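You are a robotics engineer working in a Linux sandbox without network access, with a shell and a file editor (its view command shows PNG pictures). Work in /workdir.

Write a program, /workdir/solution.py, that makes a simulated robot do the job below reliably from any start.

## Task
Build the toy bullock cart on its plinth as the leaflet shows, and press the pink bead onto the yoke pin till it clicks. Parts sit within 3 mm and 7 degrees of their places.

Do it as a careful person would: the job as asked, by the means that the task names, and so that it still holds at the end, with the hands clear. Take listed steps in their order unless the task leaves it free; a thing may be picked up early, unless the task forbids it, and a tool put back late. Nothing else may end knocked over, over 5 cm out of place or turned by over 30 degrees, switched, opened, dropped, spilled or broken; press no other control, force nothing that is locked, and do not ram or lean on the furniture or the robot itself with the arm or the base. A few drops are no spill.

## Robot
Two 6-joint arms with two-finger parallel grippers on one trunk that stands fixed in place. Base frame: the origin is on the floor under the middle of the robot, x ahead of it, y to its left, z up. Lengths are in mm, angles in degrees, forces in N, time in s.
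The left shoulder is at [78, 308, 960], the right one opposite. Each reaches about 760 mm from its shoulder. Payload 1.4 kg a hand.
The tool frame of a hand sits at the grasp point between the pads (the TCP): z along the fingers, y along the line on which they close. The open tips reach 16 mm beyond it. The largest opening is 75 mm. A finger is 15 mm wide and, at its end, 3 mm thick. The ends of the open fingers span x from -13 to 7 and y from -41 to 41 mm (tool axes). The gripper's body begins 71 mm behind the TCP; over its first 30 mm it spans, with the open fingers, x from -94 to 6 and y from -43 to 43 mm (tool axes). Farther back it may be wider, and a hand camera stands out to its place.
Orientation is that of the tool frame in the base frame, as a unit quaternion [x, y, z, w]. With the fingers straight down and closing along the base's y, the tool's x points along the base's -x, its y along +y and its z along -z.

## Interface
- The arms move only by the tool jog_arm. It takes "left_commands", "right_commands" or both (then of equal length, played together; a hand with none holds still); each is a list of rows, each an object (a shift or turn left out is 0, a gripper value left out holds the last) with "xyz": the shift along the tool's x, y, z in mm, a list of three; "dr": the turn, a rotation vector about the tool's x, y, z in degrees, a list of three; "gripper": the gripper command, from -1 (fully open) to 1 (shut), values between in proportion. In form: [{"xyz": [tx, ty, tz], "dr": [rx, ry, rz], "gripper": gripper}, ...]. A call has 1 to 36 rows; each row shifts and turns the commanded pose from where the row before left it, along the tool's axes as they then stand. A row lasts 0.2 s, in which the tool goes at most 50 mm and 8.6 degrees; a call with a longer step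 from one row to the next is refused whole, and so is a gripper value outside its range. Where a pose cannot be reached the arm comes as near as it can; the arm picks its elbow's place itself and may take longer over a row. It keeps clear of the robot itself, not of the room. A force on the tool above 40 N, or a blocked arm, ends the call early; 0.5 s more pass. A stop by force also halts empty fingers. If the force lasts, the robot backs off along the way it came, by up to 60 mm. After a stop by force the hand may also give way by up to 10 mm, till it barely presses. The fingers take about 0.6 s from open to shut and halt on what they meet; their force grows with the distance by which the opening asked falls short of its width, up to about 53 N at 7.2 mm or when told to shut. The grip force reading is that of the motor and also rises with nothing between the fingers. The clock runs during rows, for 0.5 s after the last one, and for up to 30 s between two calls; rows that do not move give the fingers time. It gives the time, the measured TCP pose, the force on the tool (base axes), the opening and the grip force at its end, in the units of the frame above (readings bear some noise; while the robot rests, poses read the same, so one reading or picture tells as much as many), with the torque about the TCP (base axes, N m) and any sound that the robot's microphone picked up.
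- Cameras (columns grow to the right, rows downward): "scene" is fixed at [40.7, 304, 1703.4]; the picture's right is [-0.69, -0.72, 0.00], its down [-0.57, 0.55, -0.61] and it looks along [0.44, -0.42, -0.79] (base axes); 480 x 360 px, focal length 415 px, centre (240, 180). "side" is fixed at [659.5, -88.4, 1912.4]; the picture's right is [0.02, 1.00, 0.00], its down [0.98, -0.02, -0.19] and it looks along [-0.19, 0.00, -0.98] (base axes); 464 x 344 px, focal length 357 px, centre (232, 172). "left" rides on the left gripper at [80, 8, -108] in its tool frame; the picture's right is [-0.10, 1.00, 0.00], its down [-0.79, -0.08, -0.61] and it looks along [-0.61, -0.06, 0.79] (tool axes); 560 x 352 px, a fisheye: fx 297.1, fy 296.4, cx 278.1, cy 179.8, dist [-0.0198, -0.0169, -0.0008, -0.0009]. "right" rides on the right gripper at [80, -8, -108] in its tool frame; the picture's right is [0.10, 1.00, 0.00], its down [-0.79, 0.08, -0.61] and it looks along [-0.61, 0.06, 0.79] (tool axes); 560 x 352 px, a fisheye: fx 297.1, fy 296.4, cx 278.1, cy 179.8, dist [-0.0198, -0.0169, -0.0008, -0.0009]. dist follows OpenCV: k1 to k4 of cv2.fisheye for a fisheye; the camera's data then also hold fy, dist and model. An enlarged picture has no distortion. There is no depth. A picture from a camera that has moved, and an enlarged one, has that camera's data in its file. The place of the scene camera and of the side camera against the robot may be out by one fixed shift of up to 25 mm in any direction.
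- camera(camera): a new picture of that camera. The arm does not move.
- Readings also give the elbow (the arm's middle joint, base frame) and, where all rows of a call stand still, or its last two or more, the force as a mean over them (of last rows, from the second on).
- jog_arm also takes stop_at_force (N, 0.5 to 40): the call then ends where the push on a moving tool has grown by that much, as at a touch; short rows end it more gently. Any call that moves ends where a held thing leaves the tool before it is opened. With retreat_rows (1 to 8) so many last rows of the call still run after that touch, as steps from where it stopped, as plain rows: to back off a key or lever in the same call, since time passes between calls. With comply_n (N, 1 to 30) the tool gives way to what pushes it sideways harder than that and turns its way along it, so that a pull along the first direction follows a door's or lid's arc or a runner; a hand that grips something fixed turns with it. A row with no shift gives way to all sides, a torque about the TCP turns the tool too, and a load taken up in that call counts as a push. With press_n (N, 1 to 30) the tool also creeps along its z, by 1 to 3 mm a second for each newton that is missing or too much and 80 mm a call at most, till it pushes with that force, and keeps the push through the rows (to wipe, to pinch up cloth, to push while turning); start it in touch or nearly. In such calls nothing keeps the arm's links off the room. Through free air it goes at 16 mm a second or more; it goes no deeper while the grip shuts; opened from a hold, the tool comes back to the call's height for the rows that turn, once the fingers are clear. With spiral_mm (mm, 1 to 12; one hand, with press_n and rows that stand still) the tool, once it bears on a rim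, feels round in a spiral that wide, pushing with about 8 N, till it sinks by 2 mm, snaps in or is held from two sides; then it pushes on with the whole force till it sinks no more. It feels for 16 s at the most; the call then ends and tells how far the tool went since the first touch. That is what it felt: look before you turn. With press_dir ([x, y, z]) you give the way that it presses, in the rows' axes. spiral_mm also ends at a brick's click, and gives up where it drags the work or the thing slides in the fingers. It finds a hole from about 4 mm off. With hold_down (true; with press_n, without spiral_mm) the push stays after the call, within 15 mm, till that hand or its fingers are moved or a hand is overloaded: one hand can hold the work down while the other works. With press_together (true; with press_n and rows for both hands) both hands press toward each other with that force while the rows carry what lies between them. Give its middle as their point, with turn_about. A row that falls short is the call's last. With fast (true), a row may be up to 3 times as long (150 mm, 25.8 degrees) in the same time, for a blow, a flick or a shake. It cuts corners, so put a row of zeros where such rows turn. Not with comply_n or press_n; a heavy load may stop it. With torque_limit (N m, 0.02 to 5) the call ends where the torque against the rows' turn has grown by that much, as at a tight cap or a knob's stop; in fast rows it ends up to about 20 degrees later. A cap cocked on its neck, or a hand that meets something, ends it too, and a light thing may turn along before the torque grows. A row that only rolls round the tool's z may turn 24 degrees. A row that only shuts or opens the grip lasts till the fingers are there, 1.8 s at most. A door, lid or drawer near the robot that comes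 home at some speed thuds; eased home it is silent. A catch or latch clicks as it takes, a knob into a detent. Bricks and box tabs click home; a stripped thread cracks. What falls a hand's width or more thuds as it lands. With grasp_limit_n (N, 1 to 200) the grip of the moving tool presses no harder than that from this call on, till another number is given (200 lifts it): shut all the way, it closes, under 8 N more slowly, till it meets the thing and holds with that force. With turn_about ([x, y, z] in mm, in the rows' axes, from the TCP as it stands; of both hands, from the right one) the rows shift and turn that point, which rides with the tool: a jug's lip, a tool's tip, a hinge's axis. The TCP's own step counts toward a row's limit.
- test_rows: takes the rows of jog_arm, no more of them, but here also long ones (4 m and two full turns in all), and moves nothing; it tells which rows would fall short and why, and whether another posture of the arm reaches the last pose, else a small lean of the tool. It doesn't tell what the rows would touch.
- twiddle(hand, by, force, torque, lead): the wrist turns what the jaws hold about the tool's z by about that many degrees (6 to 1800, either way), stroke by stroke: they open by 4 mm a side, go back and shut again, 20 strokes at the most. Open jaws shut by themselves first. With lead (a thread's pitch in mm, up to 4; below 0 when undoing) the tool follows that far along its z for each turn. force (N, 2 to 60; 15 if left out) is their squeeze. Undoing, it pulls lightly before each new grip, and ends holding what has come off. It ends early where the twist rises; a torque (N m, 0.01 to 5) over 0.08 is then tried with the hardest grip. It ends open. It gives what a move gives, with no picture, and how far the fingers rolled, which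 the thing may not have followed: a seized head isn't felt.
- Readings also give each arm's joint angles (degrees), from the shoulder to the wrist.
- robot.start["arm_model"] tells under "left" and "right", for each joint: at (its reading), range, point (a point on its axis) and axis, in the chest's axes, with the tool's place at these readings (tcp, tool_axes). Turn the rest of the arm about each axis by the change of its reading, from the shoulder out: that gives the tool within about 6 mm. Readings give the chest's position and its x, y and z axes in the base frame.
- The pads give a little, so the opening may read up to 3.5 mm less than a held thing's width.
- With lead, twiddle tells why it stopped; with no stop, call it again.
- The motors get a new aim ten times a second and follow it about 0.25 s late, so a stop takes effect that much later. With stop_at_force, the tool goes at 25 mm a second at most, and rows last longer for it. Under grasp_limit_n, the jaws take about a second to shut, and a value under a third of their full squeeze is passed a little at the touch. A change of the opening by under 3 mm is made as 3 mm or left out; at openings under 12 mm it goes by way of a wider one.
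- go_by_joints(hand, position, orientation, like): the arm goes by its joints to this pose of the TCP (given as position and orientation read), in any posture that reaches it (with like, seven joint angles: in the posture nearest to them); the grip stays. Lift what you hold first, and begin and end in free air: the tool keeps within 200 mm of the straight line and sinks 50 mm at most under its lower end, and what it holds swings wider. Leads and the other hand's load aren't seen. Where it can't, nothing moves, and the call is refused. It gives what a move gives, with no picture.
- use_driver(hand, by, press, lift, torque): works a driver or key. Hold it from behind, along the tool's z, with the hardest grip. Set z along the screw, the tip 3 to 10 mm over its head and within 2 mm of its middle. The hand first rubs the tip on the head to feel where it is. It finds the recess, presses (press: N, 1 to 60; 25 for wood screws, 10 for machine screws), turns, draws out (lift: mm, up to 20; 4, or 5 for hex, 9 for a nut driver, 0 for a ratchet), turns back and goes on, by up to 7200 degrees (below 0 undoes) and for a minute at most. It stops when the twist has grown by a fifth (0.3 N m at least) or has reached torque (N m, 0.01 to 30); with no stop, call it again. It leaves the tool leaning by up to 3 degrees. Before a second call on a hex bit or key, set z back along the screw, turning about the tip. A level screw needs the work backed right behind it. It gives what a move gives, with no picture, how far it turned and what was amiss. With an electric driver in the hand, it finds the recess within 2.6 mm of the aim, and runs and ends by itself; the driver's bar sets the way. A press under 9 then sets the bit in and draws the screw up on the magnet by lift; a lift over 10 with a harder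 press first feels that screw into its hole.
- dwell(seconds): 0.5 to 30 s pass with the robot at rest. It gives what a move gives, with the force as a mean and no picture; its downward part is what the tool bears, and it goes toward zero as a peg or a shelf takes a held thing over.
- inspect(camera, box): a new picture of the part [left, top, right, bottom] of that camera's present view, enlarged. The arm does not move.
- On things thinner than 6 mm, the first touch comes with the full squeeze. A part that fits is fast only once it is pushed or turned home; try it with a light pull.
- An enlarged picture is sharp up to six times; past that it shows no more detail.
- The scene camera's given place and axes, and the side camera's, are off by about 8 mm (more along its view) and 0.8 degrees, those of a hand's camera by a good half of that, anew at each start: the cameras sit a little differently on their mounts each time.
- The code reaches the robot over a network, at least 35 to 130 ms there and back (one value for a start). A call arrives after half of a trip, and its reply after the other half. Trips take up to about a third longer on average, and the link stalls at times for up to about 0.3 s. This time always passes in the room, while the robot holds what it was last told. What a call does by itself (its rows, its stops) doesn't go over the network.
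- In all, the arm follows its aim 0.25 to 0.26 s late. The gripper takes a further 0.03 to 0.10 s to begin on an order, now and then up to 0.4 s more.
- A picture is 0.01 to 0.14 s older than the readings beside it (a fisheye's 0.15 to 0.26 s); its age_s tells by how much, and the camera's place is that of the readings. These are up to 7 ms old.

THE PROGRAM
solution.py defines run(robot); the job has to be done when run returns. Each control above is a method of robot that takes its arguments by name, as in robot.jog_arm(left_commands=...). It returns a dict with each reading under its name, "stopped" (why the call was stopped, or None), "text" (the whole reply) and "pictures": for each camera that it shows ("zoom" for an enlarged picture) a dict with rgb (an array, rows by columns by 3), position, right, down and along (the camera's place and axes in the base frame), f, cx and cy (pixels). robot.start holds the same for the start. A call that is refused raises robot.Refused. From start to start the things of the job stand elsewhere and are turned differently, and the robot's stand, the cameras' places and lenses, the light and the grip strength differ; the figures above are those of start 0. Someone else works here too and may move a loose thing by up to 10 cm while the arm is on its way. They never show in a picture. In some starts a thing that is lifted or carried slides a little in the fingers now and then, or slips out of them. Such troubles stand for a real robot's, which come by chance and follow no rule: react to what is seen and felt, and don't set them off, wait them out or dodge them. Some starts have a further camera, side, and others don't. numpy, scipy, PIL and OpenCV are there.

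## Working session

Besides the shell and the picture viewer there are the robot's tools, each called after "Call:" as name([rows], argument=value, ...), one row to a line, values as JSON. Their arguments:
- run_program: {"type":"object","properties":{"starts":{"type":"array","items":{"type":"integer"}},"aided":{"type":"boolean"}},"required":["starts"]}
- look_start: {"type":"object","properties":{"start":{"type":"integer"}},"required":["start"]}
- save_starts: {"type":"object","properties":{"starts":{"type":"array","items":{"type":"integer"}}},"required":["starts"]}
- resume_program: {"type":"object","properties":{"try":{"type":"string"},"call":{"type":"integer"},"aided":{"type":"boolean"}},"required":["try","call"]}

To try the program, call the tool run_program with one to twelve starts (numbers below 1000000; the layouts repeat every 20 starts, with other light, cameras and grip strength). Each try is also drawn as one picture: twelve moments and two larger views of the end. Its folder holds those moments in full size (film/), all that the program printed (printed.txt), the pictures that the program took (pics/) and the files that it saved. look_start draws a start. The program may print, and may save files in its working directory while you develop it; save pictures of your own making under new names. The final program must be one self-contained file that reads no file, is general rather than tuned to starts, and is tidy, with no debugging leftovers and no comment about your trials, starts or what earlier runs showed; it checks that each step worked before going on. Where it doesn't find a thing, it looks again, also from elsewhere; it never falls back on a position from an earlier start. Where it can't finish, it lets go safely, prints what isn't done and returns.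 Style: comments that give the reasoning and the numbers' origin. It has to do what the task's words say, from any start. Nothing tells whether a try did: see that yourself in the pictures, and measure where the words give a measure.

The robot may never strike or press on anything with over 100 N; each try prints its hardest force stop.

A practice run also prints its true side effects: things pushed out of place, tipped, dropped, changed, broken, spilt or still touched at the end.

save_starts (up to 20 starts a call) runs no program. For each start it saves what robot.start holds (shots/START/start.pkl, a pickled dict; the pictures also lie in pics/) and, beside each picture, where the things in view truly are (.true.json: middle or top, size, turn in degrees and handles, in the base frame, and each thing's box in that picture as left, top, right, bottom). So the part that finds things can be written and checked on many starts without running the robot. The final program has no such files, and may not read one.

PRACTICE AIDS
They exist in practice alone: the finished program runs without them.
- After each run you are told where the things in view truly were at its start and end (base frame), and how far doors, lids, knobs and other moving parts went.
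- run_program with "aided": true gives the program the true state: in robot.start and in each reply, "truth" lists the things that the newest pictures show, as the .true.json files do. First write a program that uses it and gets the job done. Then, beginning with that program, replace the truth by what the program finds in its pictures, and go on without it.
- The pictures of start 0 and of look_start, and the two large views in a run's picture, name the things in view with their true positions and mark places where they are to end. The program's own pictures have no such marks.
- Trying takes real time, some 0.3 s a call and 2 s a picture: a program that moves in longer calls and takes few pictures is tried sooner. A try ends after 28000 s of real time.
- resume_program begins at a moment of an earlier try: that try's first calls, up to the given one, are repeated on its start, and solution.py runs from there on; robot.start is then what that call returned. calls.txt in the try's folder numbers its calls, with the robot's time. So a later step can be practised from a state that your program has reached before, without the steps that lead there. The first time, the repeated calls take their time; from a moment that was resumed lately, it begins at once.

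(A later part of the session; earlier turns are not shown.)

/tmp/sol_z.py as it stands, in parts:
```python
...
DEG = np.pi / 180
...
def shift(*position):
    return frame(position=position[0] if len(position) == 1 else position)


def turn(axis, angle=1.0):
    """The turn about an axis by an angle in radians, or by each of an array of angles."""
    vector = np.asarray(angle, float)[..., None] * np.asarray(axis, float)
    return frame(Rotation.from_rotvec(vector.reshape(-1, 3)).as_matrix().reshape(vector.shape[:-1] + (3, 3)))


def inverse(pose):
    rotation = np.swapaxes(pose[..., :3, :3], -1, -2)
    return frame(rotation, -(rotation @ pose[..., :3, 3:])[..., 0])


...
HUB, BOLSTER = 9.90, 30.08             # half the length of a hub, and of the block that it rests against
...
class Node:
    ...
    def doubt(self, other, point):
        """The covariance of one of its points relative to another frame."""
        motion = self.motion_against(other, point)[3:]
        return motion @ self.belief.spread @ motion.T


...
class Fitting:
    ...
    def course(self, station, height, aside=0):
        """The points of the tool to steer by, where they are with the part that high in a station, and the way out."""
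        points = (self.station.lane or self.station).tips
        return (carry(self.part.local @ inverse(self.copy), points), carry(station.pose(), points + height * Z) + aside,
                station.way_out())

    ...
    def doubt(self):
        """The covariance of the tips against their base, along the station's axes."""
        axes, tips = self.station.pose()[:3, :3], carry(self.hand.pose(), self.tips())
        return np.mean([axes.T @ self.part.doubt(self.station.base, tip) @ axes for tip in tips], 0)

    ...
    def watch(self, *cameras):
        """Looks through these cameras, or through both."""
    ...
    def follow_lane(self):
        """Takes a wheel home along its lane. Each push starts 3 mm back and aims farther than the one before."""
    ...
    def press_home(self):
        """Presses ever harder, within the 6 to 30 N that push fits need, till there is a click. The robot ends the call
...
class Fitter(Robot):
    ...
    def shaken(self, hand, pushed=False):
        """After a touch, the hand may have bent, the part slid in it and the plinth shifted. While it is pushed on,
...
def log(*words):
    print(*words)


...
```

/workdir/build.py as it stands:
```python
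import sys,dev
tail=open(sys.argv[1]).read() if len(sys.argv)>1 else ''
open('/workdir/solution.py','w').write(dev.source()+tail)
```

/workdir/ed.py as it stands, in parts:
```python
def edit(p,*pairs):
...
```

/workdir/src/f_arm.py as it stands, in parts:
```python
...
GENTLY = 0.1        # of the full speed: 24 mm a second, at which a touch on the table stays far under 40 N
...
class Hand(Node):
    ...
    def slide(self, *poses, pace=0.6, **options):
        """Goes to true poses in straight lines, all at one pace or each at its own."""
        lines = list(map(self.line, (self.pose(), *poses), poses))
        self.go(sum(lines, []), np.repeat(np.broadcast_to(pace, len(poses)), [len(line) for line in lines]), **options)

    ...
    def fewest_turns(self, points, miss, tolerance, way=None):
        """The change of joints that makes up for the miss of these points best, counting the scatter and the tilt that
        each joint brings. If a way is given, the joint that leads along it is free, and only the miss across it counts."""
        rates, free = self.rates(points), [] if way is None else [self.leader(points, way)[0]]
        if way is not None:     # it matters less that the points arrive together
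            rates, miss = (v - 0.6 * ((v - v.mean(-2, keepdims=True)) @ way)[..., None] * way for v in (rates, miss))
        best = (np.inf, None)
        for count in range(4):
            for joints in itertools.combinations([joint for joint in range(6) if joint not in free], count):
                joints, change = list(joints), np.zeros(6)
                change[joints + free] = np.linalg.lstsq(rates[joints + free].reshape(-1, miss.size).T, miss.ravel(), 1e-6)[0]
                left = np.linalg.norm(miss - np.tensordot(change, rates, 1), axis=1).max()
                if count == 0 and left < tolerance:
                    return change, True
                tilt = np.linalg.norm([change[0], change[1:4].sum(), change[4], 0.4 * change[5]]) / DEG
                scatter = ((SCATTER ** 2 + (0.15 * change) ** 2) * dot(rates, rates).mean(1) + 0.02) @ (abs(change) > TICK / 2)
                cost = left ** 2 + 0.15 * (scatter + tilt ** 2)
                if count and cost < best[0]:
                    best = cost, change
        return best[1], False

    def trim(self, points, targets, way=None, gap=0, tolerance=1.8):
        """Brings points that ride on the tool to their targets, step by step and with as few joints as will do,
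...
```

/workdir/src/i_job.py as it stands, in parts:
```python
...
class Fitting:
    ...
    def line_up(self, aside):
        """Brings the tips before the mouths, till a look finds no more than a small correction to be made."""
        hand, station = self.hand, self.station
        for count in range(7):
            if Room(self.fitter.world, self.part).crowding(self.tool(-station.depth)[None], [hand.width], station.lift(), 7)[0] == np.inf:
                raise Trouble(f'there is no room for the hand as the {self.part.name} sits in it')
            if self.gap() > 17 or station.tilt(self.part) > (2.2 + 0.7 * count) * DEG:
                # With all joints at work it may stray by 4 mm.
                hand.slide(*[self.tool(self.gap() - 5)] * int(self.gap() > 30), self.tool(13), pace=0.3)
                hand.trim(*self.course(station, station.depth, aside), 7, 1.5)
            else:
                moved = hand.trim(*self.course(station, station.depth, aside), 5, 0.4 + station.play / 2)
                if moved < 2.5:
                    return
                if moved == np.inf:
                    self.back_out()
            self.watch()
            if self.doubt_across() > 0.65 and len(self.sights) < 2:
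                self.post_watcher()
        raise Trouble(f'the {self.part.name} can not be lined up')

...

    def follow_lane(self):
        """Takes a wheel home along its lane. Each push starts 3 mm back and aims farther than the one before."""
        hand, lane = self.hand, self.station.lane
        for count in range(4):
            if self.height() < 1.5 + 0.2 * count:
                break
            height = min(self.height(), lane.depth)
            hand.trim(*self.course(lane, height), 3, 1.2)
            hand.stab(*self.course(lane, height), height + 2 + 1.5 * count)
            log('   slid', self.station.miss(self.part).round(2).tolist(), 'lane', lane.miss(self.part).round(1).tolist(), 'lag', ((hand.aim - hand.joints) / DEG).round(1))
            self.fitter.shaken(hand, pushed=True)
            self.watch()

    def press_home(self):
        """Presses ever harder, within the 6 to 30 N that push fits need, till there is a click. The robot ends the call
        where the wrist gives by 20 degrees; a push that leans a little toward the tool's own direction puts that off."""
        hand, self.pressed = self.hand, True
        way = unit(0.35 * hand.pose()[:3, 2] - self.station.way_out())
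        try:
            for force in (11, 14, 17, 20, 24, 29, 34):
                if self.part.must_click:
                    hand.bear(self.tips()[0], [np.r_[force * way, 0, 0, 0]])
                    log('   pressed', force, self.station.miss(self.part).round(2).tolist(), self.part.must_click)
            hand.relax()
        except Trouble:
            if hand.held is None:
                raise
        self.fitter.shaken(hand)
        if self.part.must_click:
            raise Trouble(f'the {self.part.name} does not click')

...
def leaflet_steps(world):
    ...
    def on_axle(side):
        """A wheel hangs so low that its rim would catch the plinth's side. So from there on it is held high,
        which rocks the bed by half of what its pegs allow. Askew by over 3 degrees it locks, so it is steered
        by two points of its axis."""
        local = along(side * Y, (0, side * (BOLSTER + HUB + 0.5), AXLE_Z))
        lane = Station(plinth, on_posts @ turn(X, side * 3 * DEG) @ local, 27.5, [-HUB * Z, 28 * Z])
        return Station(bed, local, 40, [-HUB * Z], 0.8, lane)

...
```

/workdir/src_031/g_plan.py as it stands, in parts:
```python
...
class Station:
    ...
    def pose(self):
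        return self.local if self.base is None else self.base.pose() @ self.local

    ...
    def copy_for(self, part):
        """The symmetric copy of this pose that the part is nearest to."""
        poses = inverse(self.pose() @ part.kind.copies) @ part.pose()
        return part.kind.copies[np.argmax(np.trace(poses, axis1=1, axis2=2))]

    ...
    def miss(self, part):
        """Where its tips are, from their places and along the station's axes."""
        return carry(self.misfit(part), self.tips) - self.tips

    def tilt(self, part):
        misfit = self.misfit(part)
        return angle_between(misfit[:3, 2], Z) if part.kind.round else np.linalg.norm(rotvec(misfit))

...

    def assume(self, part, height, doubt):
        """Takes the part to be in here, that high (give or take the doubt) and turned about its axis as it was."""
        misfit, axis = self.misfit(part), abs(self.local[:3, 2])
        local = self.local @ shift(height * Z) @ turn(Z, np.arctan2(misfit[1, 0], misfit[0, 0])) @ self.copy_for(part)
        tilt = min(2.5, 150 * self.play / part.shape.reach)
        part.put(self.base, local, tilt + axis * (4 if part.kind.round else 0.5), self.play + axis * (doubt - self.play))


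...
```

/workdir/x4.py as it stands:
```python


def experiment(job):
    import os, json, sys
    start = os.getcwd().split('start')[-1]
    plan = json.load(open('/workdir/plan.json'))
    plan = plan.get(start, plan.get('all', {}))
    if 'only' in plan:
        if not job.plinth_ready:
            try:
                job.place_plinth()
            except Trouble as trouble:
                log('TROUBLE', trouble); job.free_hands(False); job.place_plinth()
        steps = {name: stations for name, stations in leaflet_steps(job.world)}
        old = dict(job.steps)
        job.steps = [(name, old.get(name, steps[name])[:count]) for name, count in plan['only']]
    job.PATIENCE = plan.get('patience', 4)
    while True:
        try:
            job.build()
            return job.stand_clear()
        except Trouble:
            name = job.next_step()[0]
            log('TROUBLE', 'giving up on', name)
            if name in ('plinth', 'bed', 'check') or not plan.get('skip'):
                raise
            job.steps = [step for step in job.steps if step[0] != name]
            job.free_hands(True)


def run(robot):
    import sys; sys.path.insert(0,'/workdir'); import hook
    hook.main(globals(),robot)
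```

```bash
cd /workdir && for r in 031_start20 031_start53; do echo $r; awk '/fit wheel/{f=1} /pick linchpin/{f=0} f' runs/$r/log.txt | grep -E "fit wheel|slid|stabbed|TROUBLE|wiggled|CHECK|blocked" | cut -c1-170; done
```

```text
031_start20
[105 213/381] fit wheel at [380. -36. 799.] z [ 0.04 -0.14 -0.99] q [-53.  44.  73.  54.   1.  23.]
[121 246/464]    stabbed [[-2.07, 1.75, 32.11]] lag [ 0.4  1.7 -1.1  1.  -0.1  0.5]
[125 250/481]    slid [[1.31, -0.4, 17.69]] lane [[2.0, -1.0, 17.6]] lag [ 1.2  1.6 -1.3 -0.7  1.8  1.1]
[132 259/506]    slid [[-0.31, -1.04, 15.79]] lane [[1.4, -1.0, 15.1]] lag [ 1.1  1.3 -0.8 -1.2  1.5  1.3]
[141 271/538]    slid [[-0.97, -1.04, 14.61]] lane [[-1.5, -0.8, 14.7]] lag [ 1.3  1.5 -0.6 -1.7  1.3  0.8]
[145 276/554]    slid [[-0.24, -0.81, 16.51]] lane [[-1.4, -1.2, 16.4]] lag [ 1.5  1.9 -1.4 -1.4  1.5  1.4]
[151 280/567] TROUBLE the wheel does not sit right
[151 280/567] CHECKPOINT 151 1
[164 308/616] fit wheel at [394. -25. 798.] z [-0.01  0.16 -0.99] q [ 44.  33.  93.  48.   5. -57.]
[168 317/644]    slid [[-1.99, 0.24, 7.0]] lane [[0.6, 0.0, 6.4]] lag [-0.4  1.3 -0.9 -0.6 -0.3 -1.1]
[172 322/657]    slid [[-0.73, 2.01, 2.17]] lane [[-0.3, 0.9, 2.0]] lag [-0.3  1.4 -1.1 -0.1 -0.5 -1.1]
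[181 331/684]    slid [[-0.94, 1.46, 3.02]] lane [[-0.4, 1.4, 2.8]] lag [-0.4  1.4 -1.  -0.6 -0.4 -1. ]
[185 336/697]    slid [[-1.55, 0.61, 3.04]] lane [[-1.0, 1.3, 3.0]] lag [-0.5  1.5 -1.  -1.  -0.5 -1.1]
[191 340/710] TROUBLE the wheel does not sit right
[193 343/715] CHECKPOINT 193 1
[202 363/749] fit wheel at [396. -26. 799.] z [ 0.02 -0.08 -1.  ] q [ 52.  46.  73.  64.  -6. -51.]
[208 376/784]    slid [[-1.79, 2.17, 4.11]] lane [[0.5, 1.3, 4.2]] lag [-0.5  1.6 -1.5  0.3  0.  -0.9]
[215 384/806]    slid [[-1.41, 1.83, 6.67]] lane [[-0.8, 1.4, 6.3]] lag [-0.6  1.6 -1.1 -0.8 -0.4 -0.8]
[224 396/839]    slid [[0.74, 0.57, 6.7]] lane [[-0.7, 0.2, 6.7]] lag [-0.8  1.4 -0.9 -1.2 -0.5 -1. ]
[233 407/870]    slid [[-0.02, 0.25, 8.73]] lane [[-0.1, -0.5, 9.1]] lag [-1.   1.5 -1.1 -1.5 -0.8 -1.5]
[239 412/886] TROUBLE the wheel does not sit right
[239 412/886] CHECKPOINT 239 1
[251 444/940] fit wheel at [396. -25. 799.] z [ 0.06 -0.33 -0.94] q [-51.  36.  88.  35.  -8.  29.]
[258 459/975]    slid [[-1.95, 0.27, 6.72]] lane [[0.1, 0.4, 6.3]] lag [ 0.6  1.5 -1.2  0.4  0.1  0.6]
[267 469/1003]    slid [[0.16, 0.43, 8.01]] lane [[0.2, 0.4, 7.7]] lag [ 0.7  1.7 -1.3  0.3  0.6  1.2]
[271 473/1014]    slid [[0.46, 1.13, 9.66]] lane [[0.9, 0.5, 9.4]] lag [ 0.9  1.6 -1.3 -0.1  0.9  1.2]
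[280 484/1045]    slid [[-0.84, 1.42, 8.23]] lane [[-0.9, 0.8, 8.3]] lag [ 0.9  1.8 -1.1 -0.3  1.1  1. ]
[286 488/1057] TROUBLE the wheel does not sit right
[286 488/1057] TROUBLE giving up on wheel
[286 488/1057] CHECKPOINT 286 1
031_start53
[80 175/302] fit wheel at [349.  69. 799.] z [ 0.01 -0.07 -1.  ] q [-47.  24. 108.  46.  -3.  43.]
[98 214/399]    stabbed [[0.64, 0.12, 30.76]] lag [ 0.2  1.1 -0.9  0.9  0.5  0.7]
[102 220/416]    slid [[1.26, -3.18, 18.19]] lane [[4.0, -3.3, 17.4]] lag [ 0.8  1.3 -1.4 -1.5  1.7  1. ]
[108 228/438]    slid [[-1.14, -2.99, 11.4]] lane [[1.8, -2.7, 10.8]] lag [ 0.7  0.9 -0.6 -1.6  1.5  1.2]
[116 238/467]    slid [[-2.46, -1.95, 3.27]] lane [[-1.3, -1.7, 3.1]] lag [ 0.7  1.3 -0.7 -0.7  0.3  0.8]
[122 242/482] CHECKPOINT 122 2
[133 265/520] fit wheel at [439.  72. 799.] z [-0.01 -0.37 -0.93] q [-25.  44.  75.  52. -19.  64.]
[161 298/621]    stabbed [[0.43, 1.05, 28.99]] lag [-0.2 -1.4  1.  -1.2  0.1 -0.4]
[165 303/637]    slid [[2.01, 1.58, 17.28]] lane [[0.1, 0.9, 16.5]] lag [-0.6 -1.2  1.   1.9 -0.5 -1.4]
[174 314/668]    slid [[3.15, 2.12, 20.83]] lane [[1.5, 1.7, 20.4]] lag [-0.8 -1.4  1.4  2.4 -0.8 -1.3]
[181 324/696]    slid [[2.55, 2.46, 19.61]] lane [[3.6, 2.1, 19.8]] lag [-0.7 -1.3  1.5  2.4 -1.2 -1.4]
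[187 332/717]    slid [[3.89, 1.82, 20.94]] lane [[7.5, 1.8, 21.1]] lag [-1.  -1.1  1.6  2.4 -0.9 -1.6]
[193 337/735] TROUBLE the wheel does not sit right
[193 337/735] CHECKPOINT 193 2
[206 362/776] fit wheel at [436.  72. 799.] z [ 0.   -0.23 -0.97] q [-32.  51.  62.  60. -11.  58.]
[211 373/806]    slid [[0.07, 0.7, 2.9]] lane [[-1.5, 0.4, 2.4]] lag [-0.4 -1.6  1.  -0.1  0.4 -0.5]
[216 378/822]    slid [[0.82, 2.38, 3.38]] lane [[-1.0, 1.8, 2.7]] lag [-0.5 -1.6  1.2 -0.   0.1 -0.9]
[223 386/846]    slid [[-1.16, 1.3, 4.18]] lane [[-2.0, 1.3, 4.3]] lag [-0.7 -1.4  0.8  0.9 -0.2 -0.8]
[229 394/867]    slid [[0.77, 2.74, 6.22]] lane [[-1.4, 2.8, 5.8]] lag [-0.6 -1.6  1.2  1.1 -0.4 -1. ]
[235 398/881] TROUBLE the wheel does not sit right
[238 407/895] CHECKPOINT 238 2
[249 430/935] fit wheel at [440.  71. 799.] z [ 0.    0.42 -0.91] q [ 39.  66.  34.  64.  20. -44.]
[254 441/965]    slid [[1.38, -0.43, 1.43]] lane [[0.2, -0.7, 0.9]] lag [ 0.5 -1.2 -0.   0.6 -0.8  0.4]
[260 446/981] CHECKPOINT 260 3
```

```bash
cd /workdir && cat > /tmp/e.py <<'E'
import sys; sys.path.insert(0,'/workdir')
from ed import edit
edit('i',
("    def follow_lane(self):","    def press_home(self):",'''    def follow_lane(self):
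        """Takes a wheel home along its lane, by 17 mm at a time and setting it straight before each push.
        At the end it aims beyond its place, and farther with each try."""
        hand, part, lane = self.hand, self.part, self.station.lane

        def tool(height):
            return lane.base.pose() @ lane.local_for(part, height) @ inverse(part.local)

        for count in range(7):
            height = self.height()
            if height < 1.1 + 0.15 * count:
                break
            log('   lane', lane.miss(part).round(1).tolist(), 'tilt %.1f' % (lane.tilt(part) / DEG))
            if lane.tilt(part) > 1.5 * DEG:
                hand.slide(tool(height), pace=0.3, free=False)
            hand.trim(*self.course(lane, min(self.height(), lane.depth + 2))[:2], tolerance=1.4)
            log('   lane', lane.miss(part).round(1).tolist(), 'tilt %.1f' % (lane.tilt(part) / DEG))
            hand.slide(tool(max(height - 17, -1.5 - count / 2)), pace=GENTLY, free=False)
            log('   slid', self.station.miss(self.part).round(2).tolist(), 'lane', lane.miss(self.part).round(1).tolist(), 'lag', ((hand.aim - hand.joints) / DEG).round(1))
            self.fitter.shaken(hand, pushed=True)
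            self.watch()

'''),
("5, 0.4 + station.play / 2)","5, 0.6 if station.lane is None else 1.2)"),
("27.5, [-HUB * Z, 28 * Z])","28, [-HUB * Z, 28 * Z])"))
edit('g',
("    def assume(self, part, height, doubt):","        tilt = min(2.5",'''    def local_for(self, part, height):
        """The pose on the base in which the part is in here, that high and turned about its axis as it is."""
        misfit = self.misfit(part)
        return self.local @ shift(height * Z) @ turn(Z, np.arctan2(misfit[1, 0], misfit[0, 0])) @ self.copy_for(part)

    def assume(self, part, height, doubt):
        """Takes the part to be in here, that high give or take the doubt."""
        local, axis = self.local_for(part, height), abs(self.local[:3, 2])
'''))
edit('f',
("""        best = (np.inf, None)
        for count in range(4):""","""        options = []
        for count in range(4):"""),
("""                cost = left ** 2 + 0.15 * (scatter + tilt ** 2)
                if count and cost < best[0]:
                    best = cost, change
        return best[1], False
""","""                options.append((left ** 2 + 0.15 * (scatter + tilt ** 2), left, change))
        _, left, change = min(options[1:], key=lambda option: option[0])
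        return (change, False) if left < options[0][1] - 0.25 else (options[0][2], True)
"""))
E
python /tmp/e.py && sed -n '/def fewest_turns/,/def led_on/p' src/f_arm.py && sed -n '/def local_for/,/^class Route/p' src/g_plan.py && echo '{"limit":7000,"all":{"patience":2,"skip":1,"only":[["bed",1],["wheel",2]]}}' > plan.json && (timeout 300 python fake.py x4.py 6 > /tmp/f6.txt 2>&1 & timeout 300 python fake.py x4.py 0 > /tmp/f0.txt 2>&1; wait); for s in 0 6; do awk '/fit wheel/{f=1} f' runs/fake_start$s/log.txt | grep -E "fit |lane|stabbed|TROUB|Error" | cut -c1-180 | head -40; done
```

```text
    def fewest_turns(self, points, miss, tolerance, way=None):
        """The change of joints that makes up for the miss of these points best, counting the scatter and the tilt that
        each joint brings. If a way is given, the joint that leads along it is free, and only the miss across it counts."""
        rates, free = self.rates(points), [] if way is None else [self.leader(points, way)[0]]
        if way is not None:     # it matters less that the points arrive together
            rates, miss = (v - 0.6 * ((v - v.mean(-2, keepdims=True)) @ way)[..., None] * way for v in (rates, miss))
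        options = []
        for count in range(4):
            for joints in itertools.combinations([joint for joint in range(6) if joint not in free], count):
                joints, change = list(joints), np.zeros(6)
                change[joints + free] = np.linalg.lstsq(rates[joints + free].reshape(-1, miss.size).T, miss.ravel(), 1e-6)[0]
                left = np.linalg.norm(miss - np.tensordot(change, rates, 1), axis=1).max()
                if count == 0 and left < tolerance:
                    return change, True
                tilt = np.linalg.norm([change[0], change[1:4].sum(), change[4], 0.4 * change[5]]) / DEG
                scatter = ((SCATTER ** 2 + (0.15 * change) ** 2) * dot(rates, rates).mean(1) + 0.02) @ (abs(change) > TICK / 2)
                options.append((left ** 2 + 0.15 * (scatter + tilt ** 2), left, change))
        _, left, change = min(options[1:], key=lambda option: option[0])
        return (change, False) if left < options[0][1] - 0.25 else (options[0][2], True)

    def trim(self, points, targets, way=None, gap=0, tolerance=1.8):
        """Brings points that ride on the tool to their targets, step by step and with as few joints as will do,
        while friction holds the others. With a way (outward), they stop about that gap short of the targets, where
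        one joint alone can take them on: its path is then free of scatter. Returns how far they were moved (infinite
        after a touch)."""
        start = carry(self.pose(), points)
        for _ in range(6):
            change, done = self.fewest_turns(points, targets - carry(self.pose(), points), tolerance, way)
            if way is not None:
                joint, rate = self.leader(points, way)
                change[joint] += gap / rate
                change[joint] *= not -gap < change[joint] * rate < 0.55 * gap
                done = done and change[joint] == 0
            log('      trim', (targets - carry(self.pose(), points)).round(1).tolist(), (change / DEG).round(2), done)
            if done:
                break
            if not self.nudge(change * (abs(change) > 0.3 * TICK)):
                return np.inf
        return np.linalg.norm(carry(self.pose(), points) - start, axis=1).max()

    def led_on(self, points, way, distance):
    def local_for(self, part, height):
        """The pose on the base in which the part is in here, that high and turned about its axis as it is."""
        misfit = self.misfit(part)
        return self.local @ shift(height * Z) @ turn(Z, np.arctan2(misfit[1, 0], misfit[0, 0])) @ self.copy_for(part)

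    def assume(self, part, height, doubt):
        """Takes the part to be in here, that high give or take the doubt."""
        local, axis = self.local_for(part, height), abs(self.local[:3, 2])
        tilt = min(2.5, 150 * self.play / part.shape.reach)
        part.put(self.base, local, tilt + axis * (4 if part.kind.round else 0.5), self.play + axis * (doubt - self.play))


class Route:
[104 175/80] fit wheel at [359. -18. 797.] z [-0.   -0.05 -1.  ] q [-54.  39.  85.  49.   1.  25.]
[113 192/84]    stabbed [[-0.32, -0.6, 31.47]] lag [ 0.2  1.2 -0.9  0.6  0.   0.6]
[115 192/85]    lane [[3.8, -0.5, 31.1], [6.5, 0.5, 30.9]] tilt 4.3
[120 199/85]    lane [[0.2, 0.6, 29.5], [0.6, 0.5, 29.5]] tilt 0.6
[121 200/85]    slid [[-4.55, 0.15, 15.84]] lane [[-1.3, 0.3, 15.5], [-1.4, 0.2, 15.5]] lag [ 0.3  1.2 -0.6  0.5 -0.5  0.6]
[123 200/86]    lane [[-1.6, 0.4, 15.7], [-1.8, 0.3, 15.7]] tilt 0.3
[124 202/86]    lane [[-0.4, 0.9, 15.3], [-0.4, 0.8, 15.3]] tilt 0.2
[125 204/86]    slid [[-2.1, -2.88, -1.23]] lane [[0.2, -2.5, -1.6], [0.1, -2.4, -1.6]] lag [ 0.   1.2 -0.9  0.6 -0.1  0.5]
[131 208/88] TROUBLE the wheel does not sit right
[141 230/94] fit wheel at [359. -18. 798.] z [-0.02  0.05 -1.  ] q [ 51.  31.  96.  50.  -1. -45.]
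[151 244/98]    stabbed [[-0.64, -0.24, 30.83]] lag [-0.2  1.4 -0.9  0.8 -0.4 -0.6]
[153 244/99]    lane [[2.9, -0.3, 30.6], [5.7, -0.5, 30.5]] tilt 4.2
[156 249/99]    lane [[-0.4, 0.5, 30.9], [-0.4, 0.5, 30.9]] tilt 0.1
[157 250/99]    slid [[-1.94, 0.26, 14.63]] lane [[0.8, 0.2, 14.4], [0.7, 0.4, 14.4]] lag [-0.3  1.1 -0.7  0.8  0.1 -0.4]
[159 250/100]    lane [[0.8, 0.4, 14.5], [0.6, 0.5, 14.5]] tilt 0.3
[159 250/100]    lane [[0.8, 0.4, 14.5], [0.6, 0.5, 14.5]] tilt 0.3
[160 252/100]    slid [[-2.84, 0.54, -0.54]] lane [[-0.9, 0.7, -0.7], [-1.1, 0.7, -0.7]] lag [-0.2  1.4 -0.8  0.6 -0.1 -0.4]
[174 273/105] fit wheel at [439. -11. 797.] z [ 0.02 -0.36 -0.93] q [-34.  49.  70.  41. -15.  42.]
[183 286/108]    stabbed [[2.81, 0.66, 29.9]] lag [-0.2 -1.   0.9 -0.9  0.6 -0.5]
[185 286/109]    lane [[-0.7, 0.4, 29.4], [-4.7, 0.5, 29.2]] tilt 6.1
[186 288/109]    lane [[0.5, 0.4, 29.5], [0.6, 0.4, 29.5]] tilt 0.1
[187 289/109]    slid [[3.75, 0.46, 14.14]] lane [[1.0, 0.3, 13.7], [1.1, 0.3, 13.7]] lag [-0.3 -1.1  1.  -0.9  0.5 -0.5]
[189 289/110]    lane [[1.1, 0.3, 13.6], [1.2, 0.3, 13.6]] tilt 0.1
[189 289/110]    lane [[1.1, 0.3, 13.6], [1.2, 0.3, 13.6]] tilt 0.1
[190 291/110]    slid [[3.59, 0.8, -1.38]] lane [[1.7, 0.7, -1.9], [1.7, 0.7, -1.9]] lag [-0.2 -1.   0.9 -1.   0.6 -0.4]
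[196 295/112] TROUBLE the wheel does not sit right
[205 314/118] fit wheel at [440. -12. 797.] z [-0.05  0.45 -0.89] q [ 30.  48.  69.  49.  21. -62.]
[220 331/122]    stabbed [[1.28, -0.81, 28.29]] lag [ 0.1 -1.1  0.5 -0.6 -0.6  0.4]
[222 331/123]    lane [[-2.1, -1.0, 27.8], [-6.1, -1.3, 27.6]] tilt 6.2
[224 334/123]    lane [[-0.4, 0.2, 29.3], [-0.4, 0.4, 29.3]] tilt 0.2
[225 336/123]    slid [[2.81, -0.25, 12.9]] lane [[0.2, -0.4, 12.5], [0.3, -0.3, 12.5]] lag [ 0.3 -1.4  1.  -0.8 -0.6  0.5]
[227 336/124]    lane [[0.3, -0.5, 12.4], [0.4, -0.5, 12.4]] tilt 0.1
[227 336/124]    lane [[0.3, -0.5, 12.4], [0.4, -0.5, 12.4]] tilt 0.1
[228 338/124]    slid [[3.97, -1.08, 0.04]] lane [[2.1, -1.2, -0.3], [2.3, -1.2, -0.3]] lag [ 0.3 -1.1  1.  -0.8 -0.7  0.5]
[234 342/127] TROUBLE the wheel does not sit right
[234 342/127] TROUBLE giving up on wheel
```

```bash
cd /workdir && echo '{"limit":6000,"all":{"patience":4,"skip":1}}' > plan.json && python build.py x4.py && cp -r src src_032
```

```text
(no output)
```

Call:
run_program(starts=[46,59])

```text
start 46: the program ran to its end; ended at 1715 s after 943 calls; force stops 0; side effects: cart bullock on the floor; picture: runs/032_start46/film.png
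truly, at the start (base frame, mm): cart plinth middle [483.0, -84.0, 777.0], turned 38.0 degrees; brass linchpin middle [396.0, 226.0, 755.0], turned 1.0 degrees; cart side rail middle [558.0, -317.0, 768.0], turned -94.0 degrees; cart wheel middle [503.0, 149.0, 785.0], turned -88.0 degrees; cart wheel middle [499.0, 274.0, 785.0], turned -88.0 degrees; brass linchpin middle [529.0, 372.0, 746.0], turned 3.0 degrees; cart side rail middle [603.0, -320.0, 768.0], turned -94.0 degrees; red cart stake middle [452.0, -317.0, 777.0], turned 86.0 degrees; wooden bullock middle [760.0, -541.0, 753.0], turned 63.0 degrees; yellow cart stake middle [456.0, -267.0, 777.0], turned 86.0 degrees; red cart stake middle [449.0, -367.0, 777.0], turned 86.0 degrees; red cart stake middle [506.0, -271.0, 777.0], turned 86.0 degrees; cart bed middle [616.0, 215.0, 782.0], turned -88.0 degrees; yellow cart stake middle [498.0, -371.0, 777.0], turned 86.0 degrees; red cart stake middle [502.0, -321.0, 777.0], turned 86.0 degrees; toy milk churn middle [361.0, -357.0, 753.0], turned -96.0 degrees
truly, at the end (base frame, mm): cart plinth middle [406.0, -86.0, 777.0], turned -91.0 degrees; brass linchpin middle [347.0, -13.0, 808.0], turned -25.0 degrees; cart side rail middle [384.0, -14.0, 860.0], turned 89.0 degrees; cart wheel middle [448.0, -15.0, 798.0], turned 89.0 degrees; cart wheel middle [366.0, -14.0, 798.0], turned 89.0 degrees; brass linchpin middle [466.0, -14.0, 808.0], turned 152.0 degrees; cart side rail middle [429.0, -15.0, 860.0], turned 90.0 degrees; red cart stake middle [384.0, 30.0, 837.0], turned -76.0 degrees; wooden bullock middle [443.0, -166.0, 794.0], turned -90.0 degrees; yellow cart stake middle [384.0, -14.0, 837.0], turned -35.0 degrees; red cart stake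 middle [429.0, -59.0, 837.0], turned -62.0 degrees; red cart stake middle [384.0, -58.0, 837.0], turned -76.0 degrees; cart bed middle [406.0, -72.0, 812.0], turned -91.0 degrees; yellow cart stake middle [429.0, -15.0, 837.0], turned 75.0 degrees; red cart stake middle [429.0, 29.0, 837.0], turned -180.0 degrees; toy milk churn middle [407.0, 7.0, 835.0], turned 75.0 degrees
107 the fingers do not get round the bullock
142 the bullock is not between the fingers
197 the bullock does not sit right
292 the bullock does not sit right
292 giving up on bullock
848 the fingers closed to 0 mm on the yoke, not to 13 mm
852 there is no way to take the yoke to its place
865 audit bullock
867 there is no way to take the yoke to its place
872 the right arm does not reach
872 giving up on yoke
DONE fitted 16 calls 943 t 1715

start 59: the program ran to its end; ended at 1972 s after 1152 calls; force stops 0; side effects: none; picture: runs/032_start59/film.png
truly, at the start (base frame, mm): cart plinth middle [549.0, -22.0, 777.0], turned 178.0 degrees; brass linchpin middle [397.0, 335.0, 755.0], turned 13.0 degrees; cart side rail middle [548.0, -222.0, 768.0], turned -91.0 degrees; cart wheel middle [495.0, 206.0, 785.0], turned -90.0 degrees; cart wheel middle [495.0, 331.0, 785.0], turned -90.0 degrees; brass linchpin middle [404.0, 422.0, 755.0], turned -150.0 degrees; cart side rail middle [593.0, -223.0, 768.0], turned -91.0 degrees; red cart stake middle [443.0, -228.0, 777.0], turned 89.0 degrees; wooden bullock middle [767.0, -397.0, 753.0], turned -72.0 degrees; yellow cart stake middle [444.0, -178.0, 777.0], turned 89.0 degrees; red cart stake middle [442.0, -278.0, 777.0], turned 89.0 degrees; red cart stake middle [494.0, -179.0, 777.0], turned 89.0 degrees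; cart bed middle [610.0, 268.0, 782.0], turned -90.0 degrees; yellow cart stake middle [492.0, -279.0, 777.0], turned 89.0 degrees; red cart stake middle [493.0, -229.0, 777.0], turned 89.0 degrees; toy milk churn middle [348.0, -249.0, 752.0], turned 126.0 degrees
truly, at the end (base frame, mm): cart plinth middle [490.0, -24.0, 777.0], turned -31.0 degrees; brass linchpin middle [459.0, 64.0, 808.0], turned 74.0 degrees; cart side rail middle [417.0, -7.0, 860.0], turned 149.0 degrees; cart wheel middle [407.0, -22.0, 798.0], turned -31.0 degrees; cart wheel middle [450.0, 48.0, 799.0], turned -32.0 degrees; brass linchpin middle [397.0, -37.0, 808.0], turned -16.0 degrees; cart side rail middle [440.0, 32.0, 860.0], turned 149.0 degrees; red cart stake middle [454.0, -29.0, 837.0], turned -46.0 degrees; wooden bullock middle [577.0, -32.0, 792.0], turned -32.0 degrees; yellow cart stake middle [417.0, -6.0, 837.0], turned 164.0 degrees; red cart stake middle [379.0, 16.0, 837.0], turned -165.0 degrees; red cart stake middle [478.0, 10.0, 837.0], turned -178.0 degrees; cart bed middle [477.0, -16.0, 812.0], turned -31.0 degrees; yellow cart stake middle [440.0, 32.0, 837.0], turned 104.0 degrees; red cart stake middle [403.0, 55.0, 837.0], turned -90.0 degrees; toy milk churn middle [410.0, 24.0, 835.0], turned 159.0 degrees
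37 the fingers do not get round the bead
146 the bullock slipped out of the right hand
227 the bullock can not be lined up
421 there is no way to take the linchpin to its place
1059 the yoke can not be lined up
DONE fitted 19 calls 1152 t 1972
```

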